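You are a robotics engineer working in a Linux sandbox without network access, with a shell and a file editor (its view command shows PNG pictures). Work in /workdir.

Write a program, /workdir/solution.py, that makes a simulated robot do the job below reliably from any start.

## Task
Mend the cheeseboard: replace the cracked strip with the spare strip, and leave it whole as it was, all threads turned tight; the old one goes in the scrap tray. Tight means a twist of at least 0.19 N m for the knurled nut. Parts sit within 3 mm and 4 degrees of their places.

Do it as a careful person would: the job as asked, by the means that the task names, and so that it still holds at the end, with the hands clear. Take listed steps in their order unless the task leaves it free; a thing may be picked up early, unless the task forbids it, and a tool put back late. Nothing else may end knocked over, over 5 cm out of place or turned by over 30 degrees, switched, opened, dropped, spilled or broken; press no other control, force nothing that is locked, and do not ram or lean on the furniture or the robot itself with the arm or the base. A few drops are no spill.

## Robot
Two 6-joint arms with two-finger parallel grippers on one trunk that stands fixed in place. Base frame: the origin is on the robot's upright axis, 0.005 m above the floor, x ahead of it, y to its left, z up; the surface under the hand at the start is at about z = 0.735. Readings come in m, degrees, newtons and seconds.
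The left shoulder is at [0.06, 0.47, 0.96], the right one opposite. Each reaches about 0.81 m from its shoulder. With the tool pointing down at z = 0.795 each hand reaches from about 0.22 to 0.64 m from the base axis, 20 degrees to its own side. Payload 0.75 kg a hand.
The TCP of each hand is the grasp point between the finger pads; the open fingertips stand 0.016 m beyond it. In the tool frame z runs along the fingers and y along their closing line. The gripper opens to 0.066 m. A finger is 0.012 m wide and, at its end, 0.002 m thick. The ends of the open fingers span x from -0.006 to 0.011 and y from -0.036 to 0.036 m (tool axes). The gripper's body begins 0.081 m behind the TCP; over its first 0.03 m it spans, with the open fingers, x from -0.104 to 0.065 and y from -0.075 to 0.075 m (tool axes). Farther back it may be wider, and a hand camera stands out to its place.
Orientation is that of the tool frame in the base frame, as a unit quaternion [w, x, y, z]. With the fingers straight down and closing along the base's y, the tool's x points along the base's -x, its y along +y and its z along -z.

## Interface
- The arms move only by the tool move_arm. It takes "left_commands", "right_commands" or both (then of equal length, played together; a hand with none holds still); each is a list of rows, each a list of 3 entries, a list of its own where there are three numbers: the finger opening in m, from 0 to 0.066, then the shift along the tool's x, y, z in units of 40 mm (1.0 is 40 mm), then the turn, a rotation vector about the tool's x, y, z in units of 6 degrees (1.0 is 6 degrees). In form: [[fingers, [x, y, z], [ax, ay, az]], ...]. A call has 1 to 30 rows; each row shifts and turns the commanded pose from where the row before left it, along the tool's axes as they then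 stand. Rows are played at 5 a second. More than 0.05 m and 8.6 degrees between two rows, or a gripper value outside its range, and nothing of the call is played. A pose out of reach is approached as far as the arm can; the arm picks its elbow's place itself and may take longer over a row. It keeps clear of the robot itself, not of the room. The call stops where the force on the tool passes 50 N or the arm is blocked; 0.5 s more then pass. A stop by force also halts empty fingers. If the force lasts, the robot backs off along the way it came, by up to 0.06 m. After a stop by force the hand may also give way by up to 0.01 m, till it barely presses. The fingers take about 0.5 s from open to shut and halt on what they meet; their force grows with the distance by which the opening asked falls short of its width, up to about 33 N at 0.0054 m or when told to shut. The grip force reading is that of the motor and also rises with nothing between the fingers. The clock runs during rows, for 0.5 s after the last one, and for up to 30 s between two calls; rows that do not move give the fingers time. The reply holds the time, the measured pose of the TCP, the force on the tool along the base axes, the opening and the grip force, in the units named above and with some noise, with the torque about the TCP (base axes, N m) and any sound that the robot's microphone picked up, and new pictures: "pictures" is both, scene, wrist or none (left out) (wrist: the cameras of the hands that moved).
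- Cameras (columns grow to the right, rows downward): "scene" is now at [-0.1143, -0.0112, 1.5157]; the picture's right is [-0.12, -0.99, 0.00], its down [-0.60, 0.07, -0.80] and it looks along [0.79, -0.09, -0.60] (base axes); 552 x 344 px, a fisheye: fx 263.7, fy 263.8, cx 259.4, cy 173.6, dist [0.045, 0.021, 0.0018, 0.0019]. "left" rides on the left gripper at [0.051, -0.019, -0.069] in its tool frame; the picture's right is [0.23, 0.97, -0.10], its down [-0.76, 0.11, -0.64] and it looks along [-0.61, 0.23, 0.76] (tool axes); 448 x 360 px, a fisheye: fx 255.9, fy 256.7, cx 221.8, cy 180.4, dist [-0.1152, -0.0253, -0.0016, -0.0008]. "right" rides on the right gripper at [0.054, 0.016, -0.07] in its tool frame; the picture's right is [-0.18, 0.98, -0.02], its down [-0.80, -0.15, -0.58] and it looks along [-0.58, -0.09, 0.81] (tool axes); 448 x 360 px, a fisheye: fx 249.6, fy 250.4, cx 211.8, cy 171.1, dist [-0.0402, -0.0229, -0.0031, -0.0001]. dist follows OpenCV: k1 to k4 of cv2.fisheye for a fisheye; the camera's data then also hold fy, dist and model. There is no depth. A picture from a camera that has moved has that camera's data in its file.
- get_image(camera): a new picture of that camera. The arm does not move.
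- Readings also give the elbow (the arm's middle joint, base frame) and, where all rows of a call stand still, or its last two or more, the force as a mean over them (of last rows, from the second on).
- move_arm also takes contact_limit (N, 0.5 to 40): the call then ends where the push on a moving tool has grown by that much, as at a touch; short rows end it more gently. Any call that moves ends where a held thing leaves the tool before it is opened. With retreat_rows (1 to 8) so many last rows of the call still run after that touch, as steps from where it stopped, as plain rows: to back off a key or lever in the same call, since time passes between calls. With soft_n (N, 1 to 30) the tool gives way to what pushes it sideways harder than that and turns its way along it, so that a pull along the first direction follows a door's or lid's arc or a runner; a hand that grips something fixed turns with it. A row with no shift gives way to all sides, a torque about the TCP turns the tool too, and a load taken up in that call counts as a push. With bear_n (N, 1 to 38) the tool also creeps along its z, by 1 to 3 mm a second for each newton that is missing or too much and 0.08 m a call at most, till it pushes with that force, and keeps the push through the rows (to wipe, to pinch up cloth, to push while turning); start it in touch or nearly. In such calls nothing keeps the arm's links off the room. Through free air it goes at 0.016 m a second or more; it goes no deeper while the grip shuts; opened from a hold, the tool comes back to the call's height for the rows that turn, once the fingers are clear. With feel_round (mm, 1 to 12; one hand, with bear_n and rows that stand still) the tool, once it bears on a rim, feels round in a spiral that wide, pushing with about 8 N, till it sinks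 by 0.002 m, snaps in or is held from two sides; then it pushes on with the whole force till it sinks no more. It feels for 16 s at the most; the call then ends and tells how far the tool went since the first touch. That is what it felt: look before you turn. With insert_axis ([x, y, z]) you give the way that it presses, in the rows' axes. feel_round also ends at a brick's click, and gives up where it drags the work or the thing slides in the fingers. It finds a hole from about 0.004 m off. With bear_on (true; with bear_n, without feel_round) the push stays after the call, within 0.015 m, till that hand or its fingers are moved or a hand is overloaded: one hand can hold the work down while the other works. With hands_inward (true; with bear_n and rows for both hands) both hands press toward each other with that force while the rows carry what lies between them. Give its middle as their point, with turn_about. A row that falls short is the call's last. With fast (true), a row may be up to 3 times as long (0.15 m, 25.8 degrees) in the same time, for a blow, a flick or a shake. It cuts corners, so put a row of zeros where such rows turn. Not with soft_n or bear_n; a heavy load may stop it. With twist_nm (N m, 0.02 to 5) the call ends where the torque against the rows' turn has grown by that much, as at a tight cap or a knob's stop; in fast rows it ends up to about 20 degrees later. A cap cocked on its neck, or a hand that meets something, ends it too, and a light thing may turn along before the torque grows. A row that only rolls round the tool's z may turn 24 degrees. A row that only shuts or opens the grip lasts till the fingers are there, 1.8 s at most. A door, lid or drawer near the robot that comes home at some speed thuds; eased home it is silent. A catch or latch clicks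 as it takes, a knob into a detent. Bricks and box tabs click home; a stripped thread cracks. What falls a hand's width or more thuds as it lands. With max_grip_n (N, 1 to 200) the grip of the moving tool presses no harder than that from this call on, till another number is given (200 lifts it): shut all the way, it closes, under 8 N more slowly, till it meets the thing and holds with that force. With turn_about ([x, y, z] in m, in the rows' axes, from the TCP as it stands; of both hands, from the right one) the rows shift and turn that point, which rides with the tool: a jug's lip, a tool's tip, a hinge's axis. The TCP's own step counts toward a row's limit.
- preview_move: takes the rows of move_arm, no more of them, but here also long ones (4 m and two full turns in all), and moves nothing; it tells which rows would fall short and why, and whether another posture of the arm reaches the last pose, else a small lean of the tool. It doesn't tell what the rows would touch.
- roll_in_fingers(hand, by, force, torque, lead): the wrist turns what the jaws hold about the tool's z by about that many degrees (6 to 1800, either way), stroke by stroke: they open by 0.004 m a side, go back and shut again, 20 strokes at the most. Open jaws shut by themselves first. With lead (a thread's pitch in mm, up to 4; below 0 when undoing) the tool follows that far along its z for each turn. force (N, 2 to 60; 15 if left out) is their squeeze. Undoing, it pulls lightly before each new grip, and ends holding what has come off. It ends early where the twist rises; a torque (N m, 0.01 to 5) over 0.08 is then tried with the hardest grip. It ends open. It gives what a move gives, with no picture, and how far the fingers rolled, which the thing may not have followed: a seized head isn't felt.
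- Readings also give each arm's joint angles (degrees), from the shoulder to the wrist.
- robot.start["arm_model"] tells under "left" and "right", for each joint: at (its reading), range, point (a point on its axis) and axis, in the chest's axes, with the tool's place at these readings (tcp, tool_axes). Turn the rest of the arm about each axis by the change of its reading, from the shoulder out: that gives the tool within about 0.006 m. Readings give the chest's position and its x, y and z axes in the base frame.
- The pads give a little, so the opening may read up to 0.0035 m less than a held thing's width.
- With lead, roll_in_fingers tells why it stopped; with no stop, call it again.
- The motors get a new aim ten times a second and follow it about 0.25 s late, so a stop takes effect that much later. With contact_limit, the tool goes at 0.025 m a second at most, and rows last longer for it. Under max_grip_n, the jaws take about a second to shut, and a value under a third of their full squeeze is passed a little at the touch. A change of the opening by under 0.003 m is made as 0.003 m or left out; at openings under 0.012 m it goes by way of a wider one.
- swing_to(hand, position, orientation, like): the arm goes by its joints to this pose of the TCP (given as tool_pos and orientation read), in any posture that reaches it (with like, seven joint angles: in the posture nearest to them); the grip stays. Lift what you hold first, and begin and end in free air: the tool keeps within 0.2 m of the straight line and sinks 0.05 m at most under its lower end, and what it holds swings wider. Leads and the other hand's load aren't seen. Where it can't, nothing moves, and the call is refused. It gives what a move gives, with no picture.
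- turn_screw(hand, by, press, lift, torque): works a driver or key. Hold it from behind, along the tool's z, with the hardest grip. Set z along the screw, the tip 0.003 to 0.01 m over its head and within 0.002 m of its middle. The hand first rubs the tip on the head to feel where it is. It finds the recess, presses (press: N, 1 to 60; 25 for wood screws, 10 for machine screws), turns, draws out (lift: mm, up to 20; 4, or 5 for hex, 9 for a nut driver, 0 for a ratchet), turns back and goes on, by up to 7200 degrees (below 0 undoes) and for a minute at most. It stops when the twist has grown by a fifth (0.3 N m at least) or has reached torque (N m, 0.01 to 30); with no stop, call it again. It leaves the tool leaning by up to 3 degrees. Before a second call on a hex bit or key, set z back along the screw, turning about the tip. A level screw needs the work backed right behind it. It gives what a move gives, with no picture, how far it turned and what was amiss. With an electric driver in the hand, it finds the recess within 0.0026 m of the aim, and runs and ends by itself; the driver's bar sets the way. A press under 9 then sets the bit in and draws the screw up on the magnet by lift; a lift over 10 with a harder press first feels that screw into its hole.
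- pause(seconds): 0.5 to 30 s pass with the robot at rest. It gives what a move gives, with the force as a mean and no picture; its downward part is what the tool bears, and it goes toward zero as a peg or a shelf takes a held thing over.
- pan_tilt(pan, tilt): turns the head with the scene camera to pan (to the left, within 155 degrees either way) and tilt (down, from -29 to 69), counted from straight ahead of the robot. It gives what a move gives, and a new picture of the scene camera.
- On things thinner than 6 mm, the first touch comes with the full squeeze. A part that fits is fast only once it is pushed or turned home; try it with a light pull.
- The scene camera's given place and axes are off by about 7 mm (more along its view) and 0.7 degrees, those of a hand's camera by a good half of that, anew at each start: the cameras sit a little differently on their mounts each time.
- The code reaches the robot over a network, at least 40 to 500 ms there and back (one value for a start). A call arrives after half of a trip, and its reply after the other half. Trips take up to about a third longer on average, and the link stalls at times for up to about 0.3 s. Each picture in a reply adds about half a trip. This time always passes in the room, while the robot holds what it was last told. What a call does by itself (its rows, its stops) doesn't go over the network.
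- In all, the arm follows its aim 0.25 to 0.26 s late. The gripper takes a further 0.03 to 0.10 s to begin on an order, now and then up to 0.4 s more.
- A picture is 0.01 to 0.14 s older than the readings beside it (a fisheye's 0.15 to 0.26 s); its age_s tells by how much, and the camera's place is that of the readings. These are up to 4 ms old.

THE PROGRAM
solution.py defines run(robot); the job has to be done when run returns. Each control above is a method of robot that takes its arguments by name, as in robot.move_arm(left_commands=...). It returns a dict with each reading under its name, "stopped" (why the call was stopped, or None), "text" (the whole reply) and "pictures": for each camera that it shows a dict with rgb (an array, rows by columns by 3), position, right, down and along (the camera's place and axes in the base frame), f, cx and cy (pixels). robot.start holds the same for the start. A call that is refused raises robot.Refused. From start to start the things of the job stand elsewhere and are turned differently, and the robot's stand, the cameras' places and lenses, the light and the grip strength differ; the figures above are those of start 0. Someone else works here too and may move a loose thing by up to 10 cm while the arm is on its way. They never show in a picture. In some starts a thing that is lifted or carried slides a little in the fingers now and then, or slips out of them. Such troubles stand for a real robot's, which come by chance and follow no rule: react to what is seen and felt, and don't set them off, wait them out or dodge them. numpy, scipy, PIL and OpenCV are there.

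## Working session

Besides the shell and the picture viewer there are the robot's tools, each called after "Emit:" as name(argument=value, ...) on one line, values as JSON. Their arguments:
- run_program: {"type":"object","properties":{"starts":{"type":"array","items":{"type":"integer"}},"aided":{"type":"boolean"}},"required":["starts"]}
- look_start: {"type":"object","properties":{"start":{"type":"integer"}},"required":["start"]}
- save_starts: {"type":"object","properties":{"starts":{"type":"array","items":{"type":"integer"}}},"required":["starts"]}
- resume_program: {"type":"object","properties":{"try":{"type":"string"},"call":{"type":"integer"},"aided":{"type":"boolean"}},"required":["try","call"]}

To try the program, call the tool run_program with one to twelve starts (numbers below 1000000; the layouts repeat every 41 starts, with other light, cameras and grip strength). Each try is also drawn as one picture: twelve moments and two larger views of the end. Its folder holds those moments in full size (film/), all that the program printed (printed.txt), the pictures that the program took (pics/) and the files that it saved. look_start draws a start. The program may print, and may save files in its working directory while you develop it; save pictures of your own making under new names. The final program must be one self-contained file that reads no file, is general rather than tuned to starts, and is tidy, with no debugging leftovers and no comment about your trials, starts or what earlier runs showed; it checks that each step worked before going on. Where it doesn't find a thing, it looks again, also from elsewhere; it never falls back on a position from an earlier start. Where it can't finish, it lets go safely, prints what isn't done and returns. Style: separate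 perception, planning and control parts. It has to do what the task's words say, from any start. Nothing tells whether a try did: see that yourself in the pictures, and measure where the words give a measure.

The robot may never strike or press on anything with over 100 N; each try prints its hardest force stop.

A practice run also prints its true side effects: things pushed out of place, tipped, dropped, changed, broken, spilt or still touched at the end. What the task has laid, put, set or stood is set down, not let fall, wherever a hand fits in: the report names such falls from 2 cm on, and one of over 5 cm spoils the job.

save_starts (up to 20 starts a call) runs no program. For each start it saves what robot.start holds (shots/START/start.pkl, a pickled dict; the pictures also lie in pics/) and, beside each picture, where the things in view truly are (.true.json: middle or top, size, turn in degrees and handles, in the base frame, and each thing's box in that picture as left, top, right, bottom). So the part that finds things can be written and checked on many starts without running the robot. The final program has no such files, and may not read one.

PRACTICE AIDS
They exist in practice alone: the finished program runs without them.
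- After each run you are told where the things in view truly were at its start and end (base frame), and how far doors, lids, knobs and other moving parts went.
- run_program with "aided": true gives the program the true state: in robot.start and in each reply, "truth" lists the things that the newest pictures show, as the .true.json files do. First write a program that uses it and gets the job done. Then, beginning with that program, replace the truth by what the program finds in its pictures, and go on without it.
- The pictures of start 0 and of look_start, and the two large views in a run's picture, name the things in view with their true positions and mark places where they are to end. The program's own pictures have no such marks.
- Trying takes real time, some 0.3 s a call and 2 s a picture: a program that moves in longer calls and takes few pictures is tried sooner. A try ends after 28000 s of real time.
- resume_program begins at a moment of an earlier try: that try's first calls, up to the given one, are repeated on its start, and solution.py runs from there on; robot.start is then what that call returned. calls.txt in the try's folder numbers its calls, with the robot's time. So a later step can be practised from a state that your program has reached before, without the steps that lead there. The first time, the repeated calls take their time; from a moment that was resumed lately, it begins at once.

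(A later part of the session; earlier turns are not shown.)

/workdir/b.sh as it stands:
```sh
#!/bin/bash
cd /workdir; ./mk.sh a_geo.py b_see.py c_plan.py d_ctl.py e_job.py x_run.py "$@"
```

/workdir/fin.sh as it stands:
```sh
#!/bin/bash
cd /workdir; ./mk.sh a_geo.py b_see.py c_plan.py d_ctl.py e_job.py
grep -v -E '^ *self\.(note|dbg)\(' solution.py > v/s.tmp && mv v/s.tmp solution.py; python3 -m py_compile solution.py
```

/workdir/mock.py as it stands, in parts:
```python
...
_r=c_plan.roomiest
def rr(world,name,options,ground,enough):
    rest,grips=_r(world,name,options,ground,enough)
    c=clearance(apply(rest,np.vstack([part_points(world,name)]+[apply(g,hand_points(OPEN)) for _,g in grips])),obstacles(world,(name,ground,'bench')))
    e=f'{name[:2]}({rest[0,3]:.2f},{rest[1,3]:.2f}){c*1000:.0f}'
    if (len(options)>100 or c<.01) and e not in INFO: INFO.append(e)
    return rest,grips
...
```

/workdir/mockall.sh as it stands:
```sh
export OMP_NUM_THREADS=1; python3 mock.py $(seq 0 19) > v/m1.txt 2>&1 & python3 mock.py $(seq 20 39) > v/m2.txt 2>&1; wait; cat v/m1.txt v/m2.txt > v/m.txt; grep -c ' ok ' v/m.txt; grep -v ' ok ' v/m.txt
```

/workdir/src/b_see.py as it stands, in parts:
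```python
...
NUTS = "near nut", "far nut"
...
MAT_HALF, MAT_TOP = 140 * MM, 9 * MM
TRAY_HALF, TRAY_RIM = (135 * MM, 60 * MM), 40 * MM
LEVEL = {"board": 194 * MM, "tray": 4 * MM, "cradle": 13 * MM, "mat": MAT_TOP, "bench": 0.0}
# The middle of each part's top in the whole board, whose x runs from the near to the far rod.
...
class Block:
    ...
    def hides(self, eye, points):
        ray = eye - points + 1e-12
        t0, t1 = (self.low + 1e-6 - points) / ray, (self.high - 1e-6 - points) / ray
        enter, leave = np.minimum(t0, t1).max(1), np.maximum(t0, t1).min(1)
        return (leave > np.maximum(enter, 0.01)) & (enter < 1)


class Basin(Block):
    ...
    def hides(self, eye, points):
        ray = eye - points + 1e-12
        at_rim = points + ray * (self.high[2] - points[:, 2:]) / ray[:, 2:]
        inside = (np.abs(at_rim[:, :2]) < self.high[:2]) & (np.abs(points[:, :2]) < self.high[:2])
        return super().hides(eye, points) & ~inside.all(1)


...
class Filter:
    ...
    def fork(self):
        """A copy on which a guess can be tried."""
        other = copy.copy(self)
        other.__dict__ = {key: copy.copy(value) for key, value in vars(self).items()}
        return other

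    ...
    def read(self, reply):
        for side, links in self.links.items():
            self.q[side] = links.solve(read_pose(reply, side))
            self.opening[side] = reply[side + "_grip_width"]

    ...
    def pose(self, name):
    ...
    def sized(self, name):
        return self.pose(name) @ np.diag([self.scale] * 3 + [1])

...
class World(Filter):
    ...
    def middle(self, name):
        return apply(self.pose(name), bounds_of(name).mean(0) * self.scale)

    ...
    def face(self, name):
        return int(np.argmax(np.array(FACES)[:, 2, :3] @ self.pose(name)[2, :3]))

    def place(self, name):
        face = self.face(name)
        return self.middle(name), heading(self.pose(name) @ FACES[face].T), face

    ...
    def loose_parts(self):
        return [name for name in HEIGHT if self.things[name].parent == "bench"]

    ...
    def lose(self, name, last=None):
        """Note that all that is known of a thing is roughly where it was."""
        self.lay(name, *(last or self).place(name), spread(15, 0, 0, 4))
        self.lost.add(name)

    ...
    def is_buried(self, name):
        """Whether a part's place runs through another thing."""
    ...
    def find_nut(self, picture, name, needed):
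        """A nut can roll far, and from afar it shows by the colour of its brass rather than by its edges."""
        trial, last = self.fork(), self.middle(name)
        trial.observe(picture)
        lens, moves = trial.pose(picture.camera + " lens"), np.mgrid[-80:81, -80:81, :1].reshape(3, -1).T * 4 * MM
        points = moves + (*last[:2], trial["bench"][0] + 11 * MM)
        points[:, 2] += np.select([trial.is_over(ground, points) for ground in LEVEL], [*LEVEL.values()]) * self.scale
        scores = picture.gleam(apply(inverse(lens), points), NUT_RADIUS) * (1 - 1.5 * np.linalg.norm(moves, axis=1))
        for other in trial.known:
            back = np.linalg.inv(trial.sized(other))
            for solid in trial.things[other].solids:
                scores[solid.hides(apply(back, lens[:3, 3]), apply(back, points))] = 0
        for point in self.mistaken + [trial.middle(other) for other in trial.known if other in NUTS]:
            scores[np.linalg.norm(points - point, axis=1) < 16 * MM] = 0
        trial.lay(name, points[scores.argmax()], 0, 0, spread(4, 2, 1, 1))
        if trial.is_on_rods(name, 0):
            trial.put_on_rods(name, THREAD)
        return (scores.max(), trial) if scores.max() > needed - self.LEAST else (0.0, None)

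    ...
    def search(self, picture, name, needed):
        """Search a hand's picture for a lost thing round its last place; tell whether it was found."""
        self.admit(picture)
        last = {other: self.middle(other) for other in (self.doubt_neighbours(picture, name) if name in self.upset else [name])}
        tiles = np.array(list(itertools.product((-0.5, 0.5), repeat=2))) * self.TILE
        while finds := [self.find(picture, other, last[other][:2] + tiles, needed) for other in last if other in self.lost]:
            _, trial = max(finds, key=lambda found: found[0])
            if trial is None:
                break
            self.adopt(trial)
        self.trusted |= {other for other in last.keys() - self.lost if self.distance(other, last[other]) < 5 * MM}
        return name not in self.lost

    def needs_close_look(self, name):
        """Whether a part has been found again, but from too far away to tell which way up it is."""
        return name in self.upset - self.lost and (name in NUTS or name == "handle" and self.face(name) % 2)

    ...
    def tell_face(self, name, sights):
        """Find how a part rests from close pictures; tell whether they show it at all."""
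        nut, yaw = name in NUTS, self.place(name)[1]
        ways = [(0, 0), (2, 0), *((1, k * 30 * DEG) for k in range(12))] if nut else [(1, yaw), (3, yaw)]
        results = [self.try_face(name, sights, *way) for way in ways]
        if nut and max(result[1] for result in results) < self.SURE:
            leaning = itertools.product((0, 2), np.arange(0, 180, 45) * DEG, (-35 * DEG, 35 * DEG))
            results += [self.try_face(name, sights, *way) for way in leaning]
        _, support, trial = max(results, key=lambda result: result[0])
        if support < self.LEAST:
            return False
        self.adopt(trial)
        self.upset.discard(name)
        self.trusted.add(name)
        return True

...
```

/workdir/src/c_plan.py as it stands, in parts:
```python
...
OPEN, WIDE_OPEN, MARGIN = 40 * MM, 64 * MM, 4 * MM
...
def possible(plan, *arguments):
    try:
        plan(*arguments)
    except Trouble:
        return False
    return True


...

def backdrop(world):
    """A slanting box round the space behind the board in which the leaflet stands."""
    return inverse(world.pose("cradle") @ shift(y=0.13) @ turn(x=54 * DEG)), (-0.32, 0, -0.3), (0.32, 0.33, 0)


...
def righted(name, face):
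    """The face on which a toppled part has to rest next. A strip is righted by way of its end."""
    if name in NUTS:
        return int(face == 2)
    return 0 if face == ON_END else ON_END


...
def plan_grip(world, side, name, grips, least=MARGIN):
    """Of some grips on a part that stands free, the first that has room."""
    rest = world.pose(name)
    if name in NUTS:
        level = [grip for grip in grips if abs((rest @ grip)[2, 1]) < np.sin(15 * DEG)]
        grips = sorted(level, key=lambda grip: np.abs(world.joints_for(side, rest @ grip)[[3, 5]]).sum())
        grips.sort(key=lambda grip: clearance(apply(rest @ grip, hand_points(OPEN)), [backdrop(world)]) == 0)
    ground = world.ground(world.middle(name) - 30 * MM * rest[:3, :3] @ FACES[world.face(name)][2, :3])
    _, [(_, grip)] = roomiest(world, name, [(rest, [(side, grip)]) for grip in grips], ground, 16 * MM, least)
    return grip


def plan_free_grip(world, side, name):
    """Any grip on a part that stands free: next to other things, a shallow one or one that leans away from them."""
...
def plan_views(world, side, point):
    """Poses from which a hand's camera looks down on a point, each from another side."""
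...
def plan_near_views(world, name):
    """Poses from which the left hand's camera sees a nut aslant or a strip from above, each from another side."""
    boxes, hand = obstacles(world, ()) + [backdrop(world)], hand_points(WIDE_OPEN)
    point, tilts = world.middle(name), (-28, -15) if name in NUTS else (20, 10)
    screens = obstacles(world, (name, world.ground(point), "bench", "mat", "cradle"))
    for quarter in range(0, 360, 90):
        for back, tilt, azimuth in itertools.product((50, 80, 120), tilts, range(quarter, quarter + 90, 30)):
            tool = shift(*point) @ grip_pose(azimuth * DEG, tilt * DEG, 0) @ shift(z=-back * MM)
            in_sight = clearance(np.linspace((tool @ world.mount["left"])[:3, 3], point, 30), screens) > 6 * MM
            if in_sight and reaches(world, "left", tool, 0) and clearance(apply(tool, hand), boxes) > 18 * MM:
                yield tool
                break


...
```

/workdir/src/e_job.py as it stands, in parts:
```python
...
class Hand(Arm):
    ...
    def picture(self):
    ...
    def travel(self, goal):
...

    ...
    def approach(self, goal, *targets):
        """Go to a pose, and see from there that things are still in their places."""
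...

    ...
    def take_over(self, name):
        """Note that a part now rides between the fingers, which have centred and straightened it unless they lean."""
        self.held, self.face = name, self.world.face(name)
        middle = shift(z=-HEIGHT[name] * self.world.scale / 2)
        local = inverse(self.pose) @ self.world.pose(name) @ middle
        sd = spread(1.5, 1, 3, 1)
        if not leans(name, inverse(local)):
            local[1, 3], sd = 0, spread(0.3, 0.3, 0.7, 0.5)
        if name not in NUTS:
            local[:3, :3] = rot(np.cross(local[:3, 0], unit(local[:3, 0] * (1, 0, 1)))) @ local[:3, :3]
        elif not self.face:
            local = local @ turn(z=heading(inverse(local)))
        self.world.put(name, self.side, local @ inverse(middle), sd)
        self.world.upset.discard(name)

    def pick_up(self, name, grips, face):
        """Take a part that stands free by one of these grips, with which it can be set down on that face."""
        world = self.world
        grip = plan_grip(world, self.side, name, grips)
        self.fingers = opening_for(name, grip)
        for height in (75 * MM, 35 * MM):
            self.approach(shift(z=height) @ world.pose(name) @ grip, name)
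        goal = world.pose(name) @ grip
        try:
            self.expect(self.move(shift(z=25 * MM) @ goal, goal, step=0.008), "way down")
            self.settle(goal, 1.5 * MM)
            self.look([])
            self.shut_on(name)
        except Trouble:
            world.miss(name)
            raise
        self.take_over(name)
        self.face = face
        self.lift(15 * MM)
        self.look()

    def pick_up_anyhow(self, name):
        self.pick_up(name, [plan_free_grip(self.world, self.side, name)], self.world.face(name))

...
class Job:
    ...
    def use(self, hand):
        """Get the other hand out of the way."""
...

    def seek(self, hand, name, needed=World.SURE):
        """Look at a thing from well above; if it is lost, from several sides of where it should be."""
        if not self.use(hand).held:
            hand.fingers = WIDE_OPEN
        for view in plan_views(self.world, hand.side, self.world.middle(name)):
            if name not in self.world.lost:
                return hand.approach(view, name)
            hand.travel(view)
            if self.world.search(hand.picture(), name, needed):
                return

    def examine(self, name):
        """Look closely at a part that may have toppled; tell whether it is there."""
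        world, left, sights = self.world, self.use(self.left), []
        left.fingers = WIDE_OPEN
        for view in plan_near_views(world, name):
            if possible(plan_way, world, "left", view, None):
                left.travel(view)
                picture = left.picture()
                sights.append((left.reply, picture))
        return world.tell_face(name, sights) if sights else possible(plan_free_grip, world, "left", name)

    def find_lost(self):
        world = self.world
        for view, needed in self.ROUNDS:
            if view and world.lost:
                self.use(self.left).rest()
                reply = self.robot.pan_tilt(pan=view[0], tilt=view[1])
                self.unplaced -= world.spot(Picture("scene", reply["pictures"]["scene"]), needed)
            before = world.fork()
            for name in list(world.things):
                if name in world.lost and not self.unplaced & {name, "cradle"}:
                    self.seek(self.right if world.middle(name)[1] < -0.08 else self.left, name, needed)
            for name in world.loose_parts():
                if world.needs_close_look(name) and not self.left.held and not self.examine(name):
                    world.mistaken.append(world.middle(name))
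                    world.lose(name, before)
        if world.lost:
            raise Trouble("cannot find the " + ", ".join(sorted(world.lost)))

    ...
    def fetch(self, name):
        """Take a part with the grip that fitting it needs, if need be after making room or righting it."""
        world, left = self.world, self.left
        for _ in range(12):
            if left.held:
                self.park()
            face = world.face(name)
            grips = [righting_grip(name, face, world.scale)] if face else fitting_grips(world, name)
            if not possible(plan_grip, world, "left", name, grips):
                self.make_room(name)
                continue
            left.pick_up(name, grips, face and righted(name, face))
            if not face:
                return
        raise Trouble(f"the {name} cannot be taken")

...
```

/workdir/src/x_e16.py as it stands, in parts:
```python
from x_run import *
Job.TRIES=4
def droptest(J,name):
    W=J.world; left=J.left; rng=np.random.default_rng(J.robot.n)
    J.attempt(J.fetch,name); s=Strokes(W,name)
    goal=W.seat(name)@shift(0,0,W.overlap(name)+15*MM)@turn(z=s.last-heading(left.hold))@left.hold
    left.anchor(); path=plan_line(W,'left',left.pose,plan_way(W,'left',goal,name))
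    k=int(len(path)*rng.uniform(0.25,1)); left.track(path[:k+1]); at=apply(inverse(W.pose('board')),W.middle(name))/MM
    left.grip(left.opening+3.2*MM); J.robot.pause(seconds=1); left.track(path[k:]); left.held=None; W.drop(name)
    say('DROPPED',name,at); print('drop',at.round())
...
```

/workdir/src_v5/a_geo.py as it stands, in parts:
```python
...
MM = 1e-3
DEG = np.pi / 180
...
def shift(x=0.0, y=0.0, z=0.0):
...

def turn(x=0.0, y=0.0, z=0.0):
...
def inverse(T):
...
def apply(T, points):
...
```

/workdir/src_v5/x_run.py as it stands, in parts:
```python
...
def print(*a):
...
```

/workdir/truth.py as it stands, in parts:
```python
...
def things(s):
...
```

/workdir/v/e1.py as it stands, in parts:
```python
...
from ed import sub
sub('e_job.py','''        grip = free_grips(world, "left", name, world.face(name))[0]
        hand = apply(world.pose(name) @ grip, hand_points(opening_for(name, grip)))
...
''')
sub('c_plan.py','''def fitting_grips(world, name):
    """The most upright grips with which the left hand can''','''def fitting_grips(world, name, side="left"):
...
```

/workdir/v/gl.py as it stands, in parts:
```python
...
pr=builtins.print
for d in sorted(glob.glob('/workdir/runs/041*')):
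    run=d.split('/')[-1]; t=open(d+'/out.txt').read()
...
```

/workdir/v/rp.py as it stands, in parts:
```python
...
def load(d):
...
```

View /workdir/v/m.png

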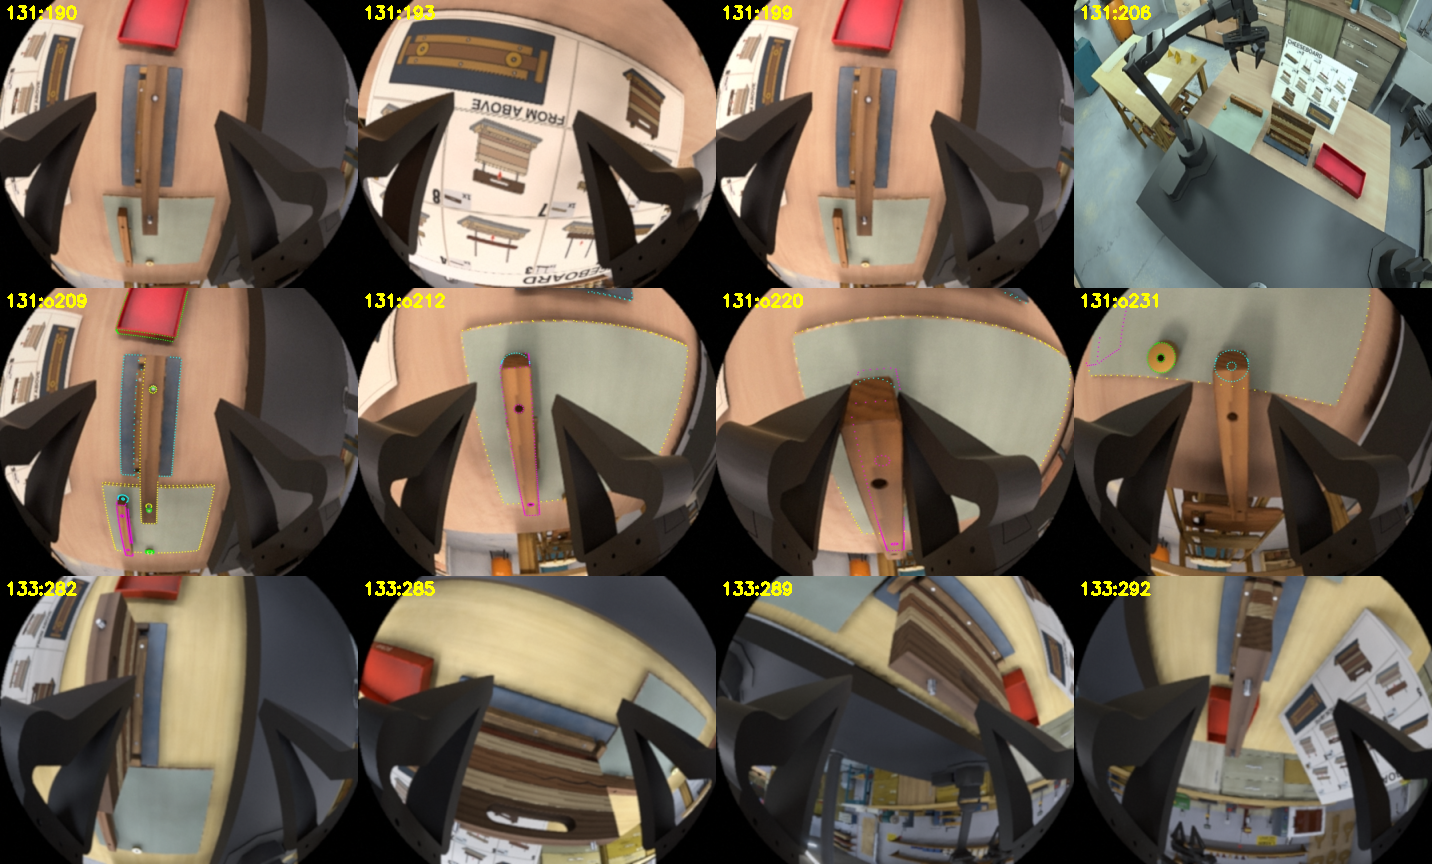

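```bash
cd /workdir; sed -n '/-176\./,$p' runs/044_start133/out.txt | grep "^   face" | sed 's/  */ /g' | python -c "
import sys,re,numpy as np
F=[(np.nan_to_num(np.array(re.search(r'\[(.*?)\]',l)[1].split(),float),nan=.22).mean().round(2),l.strip()) for l in sys.stdin]
for f in sorted(F,reverse=True)[:3]: print(f)"
python - <<'E'
import re,glob,numpy as np
# support of the best hypothesis in each close look, and what came of it
for d in sorted(glob.glob('/workdir/runs/04[234]*')):
    t=open(d+'/out.txt').read(); o=[]
    for m in re.finditer(r'((?:   face .*\n)+)(.*)',t):
        F=[(np.nan_to_num(np.array(re.search(r'\[(.*?)\]',l)[1].split(),float),nan=.22).mean()-.08*(i>13),l.split()[1],len(re.search(r'\[(.*?)\]',l)[1].split()),i>13) for i,l in enumerate(m[1].splitlines())]
        b=max(F); o.append('%.2f/f%s/n%d%s'%(b[0],b[1],b[2],'L'*b[3]))
    print(d[-12:],*o[:22])
E
```

```text
042_start126 0.74/f2/n2 0.75/f0/n3
043_start126
044_start124 0.67/f0/n3 0.75/f0/n2 0.44/f1/n4
044_start125 0.80/f0/n3 0.68/f0/n2
044_start127 0.73/f0/n4 0.59/f2/n2 0.64/f0/n2
044_start128 0.22/f1/n1 0.23/f1/n2 0.03/f1/n4 0.18/f2/n1L 0.02/f1/n4
044_start129 0.70/f0/n2 0.41/f1/n4 0.69/f0/n2
044_start130 0.67/f2/n4 0.77/f0/n3 0.55/f1/n2 0.54/f1/n2 0.56/f2/n4L
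044_start131 0.32/f1/n1 0.29/f2/n1 0.59/f2/n3 0.14/f1/n4
044_start133 0.08/f1/n4
```

```bash
cd /workdir; sed -n '/=== step 8/,$p' runs/044_start130/out.txt | grep -v -E "^   face|False moved" | cut -c1-170 | head -50
```

```text
=== step 8 recover far nut call 464 t 1097.20
   find left far nut True moved [ 272.  -68. -194.] yaw 0 face 0 support 0.13 scale 1.001
   find left far nut True moved [ 280. -148. -194.] yaw 0 face 0 support 0.04 scale 1.001
   find left far nut True moved [ 272.  -52. -194.] yaw 0 face 0 support -0.00 scale 1.001
PRINT Trying again, as cannot find the far nut.
attempt:2157 find_lost:2028
   find left far nut True moved [  64.  260. -185.] yaw 0 face 0 support 0.47 scale 1.001
519 t 1225 lookl 0.2s ('far nut',) cradle:0.52 spare:0.68 mat:0.55 near n:0.51 
      truth far nut d[  66. -224.   -1.] tilt0 yaw150.0
522 t 1229 lookl 0.2s ('far nut',) cradle:0.50 spare:0.69 mat:0.58 near n:0.60 far nu:0.14 
      truth far nut d[  66. -224.   -1.] tilt0 yaw150.0
524 t 1232 lookl 0.2s  cradle:0.46 spare:0.68 mat:0.64 near n:0.51 far nu:0.10 
      truth far nut d[  66. -224.   -1.] tilt0 yaw150.0
527 t 1237 lookl 0.5s  cradle:0.54 spare:0.05 mat:0.50 near n:0.56 | hold [ 0.15 -0.02 -7.48  0.04  0.12 -0.  ]
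      truth spare d[  4.   1. -15.] tilt0 yaw-92.0 far nut d[  65. -224.   13.] tilt0 yaw150.0
530 t 1244 lookl 0.5s  mat:0.65 far nu:0.12 | hold [  1.5    0.04 -15.58   0.01  -5.64   0.  ]
      truth spare d[ 215. -173.  -61.] tilt1 yaw-33.0 far nut d[-53.  -1.  68.] tilt0 yaw150.0
537 t 1256 lookl 0.1s  mat:0.61 near n:0.89 far nu:0.03 
      truth spare d[ 211. -174.    1.] tilt6 yaw-29.0 far nut d[-52.   2.  -1.] tilt0 yaw150.0
541 t 1268 lookl 0.5s ('far nut',) cradle:0.41 spare:0.04 mat:0.66 near n:0.83 
      truth spare d[ 211. -174.    1.] tilt6 yaw-29.0 far nut d[-52.   2.  -1.] tilt0 yaw150.0
PRINT Trying again, as the far nut is not seen in its place.
attempt:2158 fetch:2093 pick_up:1694 approach:1655 look:1628 g:2255 take_in:2225 take_in:1122
   find left far nut True moved [-124.  -60.   -9.] yaw 0 face 0 support 0.40 scale 1.001
   find scene spare True moved [-202.  179.   -8.] yaw -25 face 0 support 0.51 scale 1.001
   find left spare True moved [-5. -5.  3.] yaw -28 face 0 support 0.61 scale 1.001
   find left far nut True moved [ 0.  0. -5.] yaw 0 face 0 support 0.33 scale 1.001
   find left far nut True moved [ 0.  0. -5.] yaw 0 face 0 support 0.33 scale 1.001
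573 t 1437 lookl 0.2s ('far nut',) spare:0.54 mat:0.55 far nu:0.60 
      truth spare d[ 3. -0. -1.] tilt6 yaw-29.0 far nut d[ 3. -2. -1.] tilt97 yaw-123.0
576 t 1441 lookl 0.2s ('far nut',) spare:0.61 far nu:0.58 
      truth spare d[ 3. -0. -1.] tilt6 yaw-29.0 far nut d[ 3. -2. -1.] tilt97 yaw-123.0
579 t 1447 lookl 0.2s  spare:0.63 far nu:0.57 
      truth spare d[ 3. -0. -1.] tilt6 yaw-29.0 far nut d[ 3. -2. -1.] tilt97 yaw-123.0
582 t 1452 lookl 0.6s  spare:0.62 far nu:0.63 | hold [  0.04  -0.19  -5.79 -92.44 -92.31 -51.61]
      truth spare d[ 3. -0. -1.] tilt6 yaw-29.0 far nut d[ 2. -2. -0.] tilt95 yaw-122.0
585 t 1459 lookl 0.6s  spare:0.60 mat:0.60 near n:0.73 far nu:0.62 | hold [ -0.08  -0.16  -5.62 -92.55 -92.16 -51.29]
      truth spare d[ 3. -0. -1.] tilt6 yaw-29.0 far nut d[ 3. -1. -0.] tilt92 yaw-65.0
592 t 1471 lookl 0.1s  spare:0.59 mat:0.57 near n:0.71 far nu:0.02 
      truth spare d[ 2. -0. -1.] tilt6 yaw-29.0 far nut d[16.  6.  0.] tilt160 yaw-133.0
595 t 1478 lookl 0.2s ('far nut',) mat:0.77 near n:0.74 
      truth spare d[ 2. -0. -1.] tilt6 yaw-29.0 far nut d[16.  6. -0.] tilt160 yaw-133.0
598 t 1482 lookl 0.4s ('far nut',) mat:0.82 near n:0.53 far nu:-0.05 
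      truth spare d[ 2. -0. -1.] tilt6 yaw-29.0 far nut d[16.  6. -0.] tilt160 yaw-133.0
600 t 1486 lookl 0.4s  near n:0.58 far nu:-0.04 
      truth spare d[ 2. -0. -1.] tilt6 yaw-29.0 far nut d[16.  6. -1.] tilt160 yaw-133.0
PRINT Trying again, as the fingers did not shut on the far nut.
attempt:2158 fetch:2093 pick_up:1700 shut_on:1671
   find left far nut True moved [-12.  -8.  -5.] yaw 0 face 0 support 0.59 scale 1.000
623 t 1564 lookl 0.2s ('far nut',) mat:0.60 near n:0.86 far nu:0.49 
```

```bash
cd /workdir; python - <<'E'
import sys; sys.path.insert(0,'/workdir/v'); from ed import sub
sub('e_job.py','''        if not self.use(hand).held:
            hand.fingers = WIDE_OPEN
        for view in plan_views(self.world, hand.side, self.world.middle(name)):
            if name not in self.world.lost:
                return hand.approach(view, name)
            hand.travel(view)
            if self.world.search(hand.picture(), name, needed):
                return
''','''        world = self.world
        for view in plan_views(world, hand.side, world.middle(name)):
            if not self.use(hand).held:
                hand.fingers = WIDE_OPEN
            if name not in world.lost:
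                return hand.approach(view, name)
            hand.travel(view)
            before = world.fork()
            world.search(hand.picture(), name, needed)
            self.confirm(before)
            if name not in world.lost:
                return

    def confirm(self, before):
        """Make sure of the parts that were found from afar; one that isn't there is lost as before."""
        world = self.world
        for name in world.loose_parts():
            if world.needs_close_look(name) and not self.left.held and not self.examine(name):
                world.mistaken.append(world.middle(name))
                world.lose(name, before)
''')
sub('e_job.py','''if sights else possible(plan_free_grip, world, "left", name)''','''if sights else name not in NUTS''')
sub('e_job.py','''        world = self.world
        for view, needed in self.ROUNDS:''','''        world = self.world
        self.confirm(world)
        for view, needed in self.ROUNDS:''')
sub('e_job.py','''            before = world.fork()
            for name in list(world.things):''','''            for name in list(world.things):''')
sub('e_job.py','''            for name in world.loose_parts():
                if world.needs_close_look(name) and not self.left.held and not self.examine(name):
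                    world.mistaken.append(world.middle(name))
                    world.lose(name, before)
        if world.lost:''','''        if world.lost:''')
sub('b_see.py','''round its last place; tell whether it was found."""''','''round its last place."""''')
sub('b_see.py','''< 5 * MM}
        return name not in self.lost
''','''< 5 * MM}
''')
sub('b_see.py','''        for other in trial.known:
            back = np.linalg.inv(trial.sized(other))
            for solid in trial.things[other].solids:
                scores[solid.hides(apply(back, lens[:3, 3]), apply(back, points))] = 0
''','''        for other in trial.known:
            back, beyond = np.linalg.inv(trial.sized(other)), (points - lens[:3, 3]) * (other in trial.loose_parts())
            for solid in trial.things[other].solids:
                scores[solid.hides(apply(back, lens[:3, 3]), apply(back, points + beyond))] = 0
        scores[apply(inverse(trial.pose("cradle")), points)[:, 1] > LEAFLET[1]] = 0
''')
sub('b_see.py','''LEVEL = {"board"''','''# The least and the greatest distance of the leaflet's foot behind the board.
LEAFLET = 0.13, 0.19
LEVEL = {"board"''')
sub('c_plan.py','shift(y=0.13) @ turn(x=54 * DEG)), (-0.32, 0, -0.3), (0.32, 0.33, 0)','shift(y=LEAFLET[0]) @ turn(x=54 * DEG)), (-0.32, 0, -0.3), (0.32, 0.33, 0)')
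sub('b_see.py','''        if support < self.LEAST:
            return False''','''        if support < self.LEAST or trial.is_buried(name):
            return False''')
sub('c_plan.py','''point, 30), screens) > 6 * MM''','''point, 30)[:-3], screens) > 5 * MM''')
sub('e_job.py','''        self.world.upset.discard(name)
''','''        self.world.upset.discard(name)
        self.world.trusted.discard(name)
''')
sub('e_job.py','''    def pick_up(self, name, grips, face):
        """Take a part that stands free by one of these grips, with which it can be set down on that face."""
        world = self.world
        grip = plan_grip(world, self.side, name, grips)
''','''    def pick_up(self, name, grip, face):
        """Take a part that stands free by a grip with which it can be set down on that face."""
        world = self.world
''')
sub('e_job.py','''self.pick_up(name, [plan_free_grip(self.world, self.side, name)], self.world.face(name))''','''self.pick_up(name, plan_free_grip(self.world, self.side, name), self.world.face(name))''')
sub('e_job.py','''left.pick_up(name, grips, face and righted(name, face))''','''left.pick_up(name, plan_grip(world, "left", name, grips), face and righted(name, face))''')
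E
grep -n "\.pick_up(\|\.search(" src/*.py rmock.py mock.py | grep -v x_ck | cut -c1-150; sed -i 's#runs/041\*#runs/04[14]*#' v/gl.py; OMP_NUM_THREADS=1 python v/gl.py | cut -c1-120
```

```text
src/e_job.py:108:        self.pick_up(name, plan_free_grip(self.world, self.side, name), self.world.face(name))
src/e_job.py:398:            world.search(hand.picture(), name, needed)
src/e_job.py:499:            left.pick_up(name, plan_grip(world, "left", name, grips), face and righted(name, face))
src/x_e10.py:14:    J.left.pick_up(name,g,face)
src/x_e11.py:14:    J.left.pick_up(name,g,face)
src/x_e12.py:14:    J.left.pick_up(name,g,face)
src/x_e12.py:30:            try: J.left.pick_up(n,free_grips(W,'left',n,0,lean,depth),0)
src/x_e13.py:14:    J.left.pick_up(name,g,face)
src/x_e13.py:30:            try: J.left.pick_up(n,free_grips(W,'left',n,0,lean,depth),0)
125 near nut l224:0.19@7/0.06 l227:0.15@280/0.11 l230:0.27@3/0.08 l233:0.03@26/0.02 s236:0.09@309/0.07 l239:0.19@9/0.08
126 near nut l216:0.61@2/0.13 l219:0.58@3/0.12 l222:0.59@3/0.14 l224:0.55@3/0.15 l227:0.57@10/0.34
126 far nut l260:0.50@-1/0.14
128 near nut l244:0.27@2/0.03 l247:0.24@4/0.05 l250:0.25@7/0.04 l252:0.23@2/0.03 l255:0.29@8/0.19
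128 far nut l287:0.12@5/0.05 l290:0.07@8/0.07 l293:0.03@316/0.02 l296:0.10@463/0.03 l299:0.20@5/0.10 l302:0.06@537/0.05 
129 near nut l216:0.28@1/0.08 l219:0.27@9/0.19 l222:0.27@10/0.08 l225:0.30@6/0.09 l231:0.30@6/0.08 l235:0.30@6/0.08 l238
129 far nut l279:0.22@4/0.10 l282:0.19@8/0.04
130 near nut l312:0.11@411/0.09 l315:0.02@400/0.00 l318:0.04@434/0.03 l321:0.07@408/0.06 l324:0.00@344/0.00
131 near nut l218:0.27@3/0.11 l221:0.09@6/0.00
133 near nut l294:0.02@437/0.01 l297:0.24@1/0.12 l300:0.20@1/0.04 l303:0.22@1/0.09 l306:0.09@492/0.07 l309:0.09@507/0.07
124 far nut l281:0.24@8/0.07
124 near nut l335:0.42@4/0.09 l338:0.37@5/0.09 l341:0.41@5/0.07 l343:0.42@5/0.11 l346:0.45@14/0.15
124 far nut l419:0.24@5/0.07
125 far nut l199:0.39@3/0.11 l203:0.20@3/0.15 l206:0.46@1/0.20 l208:0.51@10/0.40 l211:0.29@21/0.09
125 near nut l265:0.26@3/0.03
125 far nut l318:0.30@1/0.13
127 far nut l318:0.47@3/0.11
127 near nut l373:0.36@10/0.18
127 far nut l484:0.52@2/0.09
128 far nut l245:0.04@1080/0.03 l248:0.09@1173/0.04 l251:0.03@1406/0.02 l254:0.03@1182/0.03 s257:0.18@1214/0.16 l260:0.0
129 far nut l212:0.24@6/0.09
129 near nut l282:0.27@7/0.10 l286:0.22@9/0.11 l289:0.32@10/0.20 l292:0.21@1/0.02 l295:0.34@5/0.08 l299:0.21@169/0.17 l3
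129 far nut l361:0.25@6/0.09
130 far nut l316:0.54@-1/0.11
130 near nut l416:0.62@5/0.13
130 far nut l468:0.08@485/0.06 l471:0.03@499/0.00 l474:0.08@479/0.02 l477:0.00@761/0.00 s480:0.03@498/0.02 l483:0.08@485
131 far nut l190:0.09@-1/0.08 s196:0.02@-1/0.01 l199:0.08@-1/0.05 s206:0.02@-1/0.00 l209:0.09@-1/0.06
131 near nut l251:0.30@-1/0.16 l270:0.27@-1/0.07 l273:0.29@-1/0.19 l276:0.32@-1/0.13 l279:0.01@-1/0.01
```

```bash
cd /workdir; grep -E "STOP" runs/044_start131/out.txt | cut -c1-90; python - <<'E'
import pickle,numpy as np
from scipy.spatial.transform import Rotation as R
L=pickle.load(open('/workdir/runs/044_start131/log.pkl','rb')); print([i for i in range(300,len(L)) if L[i][2].get('pictures')])
for i,(n,k,r) in enumerate(L):
    if r.get('stopped') and 'force' in r['stopped']:
        w,x,y,z=r['left_orientation']; print(i,r['left_tool_pos'],R.from_quat([x,y,z,w]).as_matrix()[:,[0,2]].T.round(2).tolist(),r['left_wrist_force'])
import json,glob
for s in range(41):
    T={}
    for f in glob.glob(f'shots/{s}/pics/*.true.json')+glob.glob(f'shots/{s}/*.true.json'):
        j=json.load(open(f)); j=j if isinstance(j,list) else j.get('things',j)
        for t in j: T[t['name']]=t
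    if 'repair parts board' in T: print(round(T['repair parts board']['centre'][1],2),end=' ')
E
python - <<'E'
import cv2,numpy as np,glob,pickle
ims=[]
for d in sorted(glob.glob('/workdir/runs/04[14]*'))[:12]:
    L=pickle.load(open(d+'/log.pkl','rb')); P=[r['pictures']['scene']['rgb'] for n,k,r in L[1:] if 'scene' in (r.get('pictures') or {})]
    if d[-3:] not in [x[0] for x in ims]: ims.append((d[-3:],cv2.resize(P[0][...,::-1],None,fx=.8,fy=.8,interpolation=cv2.INTER_AREA)))
ims=[x[1] for x in ims][:9]
cv2.imwrite('/workdir/v/m.png',np.vstack([np.hstack(ims[i:i+3]) for i in range(0,len(ims),3)]))
E
```

```text
   STOP 308 stopped in row 30 (left hand): the force on the tool passed its limit at 50 N 
   STOP 328 stopped in row 30 (left hand): the force on the tool passed its limit at 52 N 
   STOP 346 stopped in row 30 (left hand): the force on the tool passed its limit at 50 N 
[300, 303, 306, 317, 320, 323, 326, 335, 338, 341, 344]
308 [0.4259, 0.6808, 0.8232] [[0.91, -0.08, -0.41], [-0.41, 0.0, -0.91]] [8.9, -0.8, 0.6]
328 [0.424, 0.6798, 0.8232] [[0.91, -0.1, -0.41], [-0.41, -0.01, -0.91]] [7.4, 2.0, -2.3]
346 [0.4253, 0.6808, 0.8241] [[0.91, -0.08, -0.41], [-0.41, -0.0, -0.91]] [5.5, -2.3, 2.3]
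0.37 0.39 0.43 0.43 0.31 0.41 0.41 0.38 0.41 0.4 0.37 0.39 0.44 0.43 0.43 0.4 0.41 0.34 0.33 0.37 0.39 0.35 0.34 0.5 0.39 0.39 0.38 0.39 0.42 0.42 0.36 0.39 0.41 
```

View /workdir/v/m.png

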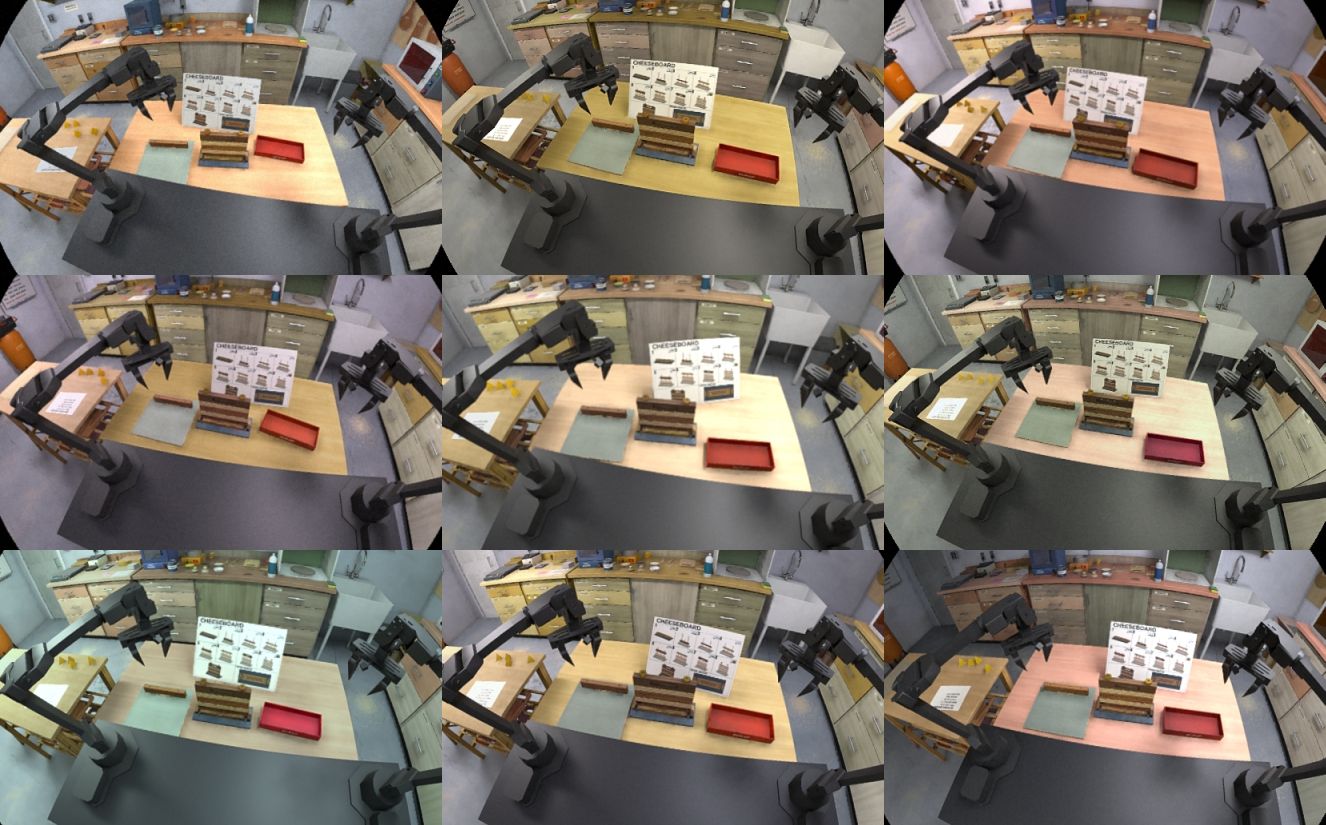

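```bash
cd /workdir; python - <<'E'
import sys; sys.path.insert(0,'/workdir/v'); from ed import sub
sub('c_plan.py','''def backdrop(world):
    """A slanting box round the space behind the board in which the leaflet stands."""
    return inverse(world.pose("cradle") @ shift(y=LEAFLET[0]) @ turn(x=54 * DEG)), (-0.32, 0, -0.3), (0.32, 0.33, 0)
''','''def surroundings(world):
    """Boxes that a search keeps out of: the slanting leaflet behind the board, and the furniture beyond the mat."""
    leaflet = world.pose("cradle") @ shift(y=LEAFLET[0]) @ turn(x=54 * DEG)
    return [(inverse(leaflet), (-0.32, 0, -0.3), (0.32, 0.33, 0)),
            (inverse(world.pose("mat")), (-1, -1, -1), (-MAT_HALF - 0.12, 1, 0.16))]
''')
import re
p='/workdir/src/c_plan.py'; s=open(p).read(); s=s.replace('[backdrop(world)]','surroundings(world)'); open(p,'w').write(s)
E
grep -n "backdrop\|surroundings" src/[a-e]_*.py | cut -c1-140; cat rmock.sh; time bash mockall.sh;  cut -d' ' -f6-9 v/m.txt | sort | uniq -c
```

```text
src/c_plan.py:136:def surroundings(world):
src/c_plan.py:319:        grips.sort(key=lambda grip: clearance(apply(rest @ grip, hand_points(OPEN)), surroundings(world)) == 0)
src/c_plan.py:341:    boxes = obstacles(world, world.group(side)) + surroundings(world)
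src/c_plan.py:355:    boxes, hand = obstacles(world, ()) + surroundings(world), hand_points(WIDE_OPEN)
export OMP_NUM_THREADS=1; python3 rmock.py $(seq $1 2 $2) > v/r1.txt 2>&1 & python3 rmock.py $(seq $(($1+1)) 2 $2) > v/r2.txt 2>&1; wait; cat v/r1.txt v/r2.txt | sort -n > v/r.txt; grep -c ' ok ' v/r.txt; grep -v ' ok ' v/r.txt | cut -c1-330 | head -30
0
Traceback (most recent call last):
  File "/workdir/mock.py", line 73, in <module>
    f(*a)
    ~^^^^
  File "/workdir/src/e_job.py", line 482, in scrap
    self.use(right).pick_up_anyhow(name)
    ~~~~~~~~~~~~~~~~~~~~~~~~~~~~~~^^^^^^
  File "/workdir/src/e_job.py", line 108, in pick_up_anyhow
    self.pick_up(name, plan_free_grip(self.world, self.side, name), self.world.face(name))
                       ~~~~~~~~~~~~~~^^^^^^^^^^^^^^^^^^^^^^^^^^^^^
  File "/workdir/src/c_plan.py", line 330, in plan_free_grip
    return plan_grip(world, side, name, free_grips(world, side, name, world.face(name), *kind), least)
  File "/workdir/src/c_plan.py", line 321, in plan_grip
    _, [(_, grip)] = roomiest(world, name, [(rest, [(side, grip)]) for grip in grips], ground, 16 * MM, least)
                     ~~~~~~~~^^^^^^^^^^^^^^^^^^^^^^^^^^^^^^^^^^^^^^^^^^^^^^^^^^^^^^^^^^^^^^^^^^^^^^^^^^^^^^^^^
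TypeError: rr() takes 5 positional arguments but 6 were given
Traceback (most recent call last):
  File "/workdir/mock.py", line 73, in <module>
    f(*a)
    ~^^^^
  File "/workdir/src/e_job.py", line 482, in scrap
    self.use(right).pick_up_anyhow(name)
    ~~~~~~~~~~~~~~~~~~~~~~~~~~~~~~^^^^^^
  File "/workdir/src/e_job.py", line 108, in pick_up_anyhow
    self.pick_up(name, plan_free_grip(self.world, self.side, name), self.world.face(name))
                       ~~~~~~~~~~~~~~^^^^^^^^^^^^^^^^^^^^^^^^^^^^^
  File "/workdir/src/c_plan.py", line 330, in plan_free_grip
    return plan_grip(world, side, name, free_grips(world, side, name, world.face(name), *kind), least)
  File "/workdir/src/c_plan.py", line 321, in plan_grip
    _, [(_, grip)] = roomiest(world, name, [(rest, [(side, grip)]) for grip in grips], ground, 16 * MM, least)
                     ~~~~~~~~^^^^^^^^^^^^^^^^^^^^^^^^^^^^^^^^^^^^^^^^^^^^^^^^^^^^^^^^^^^^^^^^^^^^^^^^^^^^^^^^^
TypeError: rr() takes 5 positional arguments but 6 were given
     10 
      4    
      2 108, in pick_up_anyhow
      2 321, in plan_grip
      2 330, in plan_free_grip
      2 482, in scrap
      2 73, in <module>
      2 [(_, grip)] = roomiest(world,
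      2 arguments but 6 were
      2 plan_free_grip(self.world, self.side, name), self.world.face(name))
      2 plan_grip(world, side, name, free_grips(world,
real	0m10.826s
user	0m20.160s
sys	0m0.163s
```

```bash
cd /workdir; sed -i 's/def rr(world,name,options,ground,enough):/def rr(world,name,options,ground,enough,*a):/; s/_r(world,name,options,ground,enough)/_r(world,name,options,ground,enough,*a)/' mock.py; time bash mockall.sh 2>&1 | head;  cut -d' ' -f6-9 v/m.txt | sort | uniq -c | head -5; grep -c . v/r.txt; grep -c ' ok ' v/r.txt; head -1 v/r.txt | cut -c1-20; tail -1 v/r.txt | cut -c1-20; cp v/r.txt v/r_old.txt
```

```text
40
     40 4 4 4 4
200
195
1000 0 ok 887 433 14
1199 39 ok 733 345 1
real	7m18.260s
user	14m4.772s
sys	0m0.433s
```

```bash
cd /workdir; sed -i 's/left.track(path\[k:\]); left.held=None/left.track(path[k:k+2]); left.held=None/; s/Job.TRIES=4/Job.TRIES=3/' src/x_e16.py; ./b.sh x_e16.py; mkdir -p v/snap && rm -rf v/snap/* && cp -r src mock.py rmock.py truth.py v/snap/ && ln -s /workdir/shots v/snap/shots; cd v/snap; (OMP_NUM_THREADS=1 nohup nice python3 rmock.py $(seq 1000 1199) > ../r_new.txt 2>&1 &)
```

```text
(no output)
```

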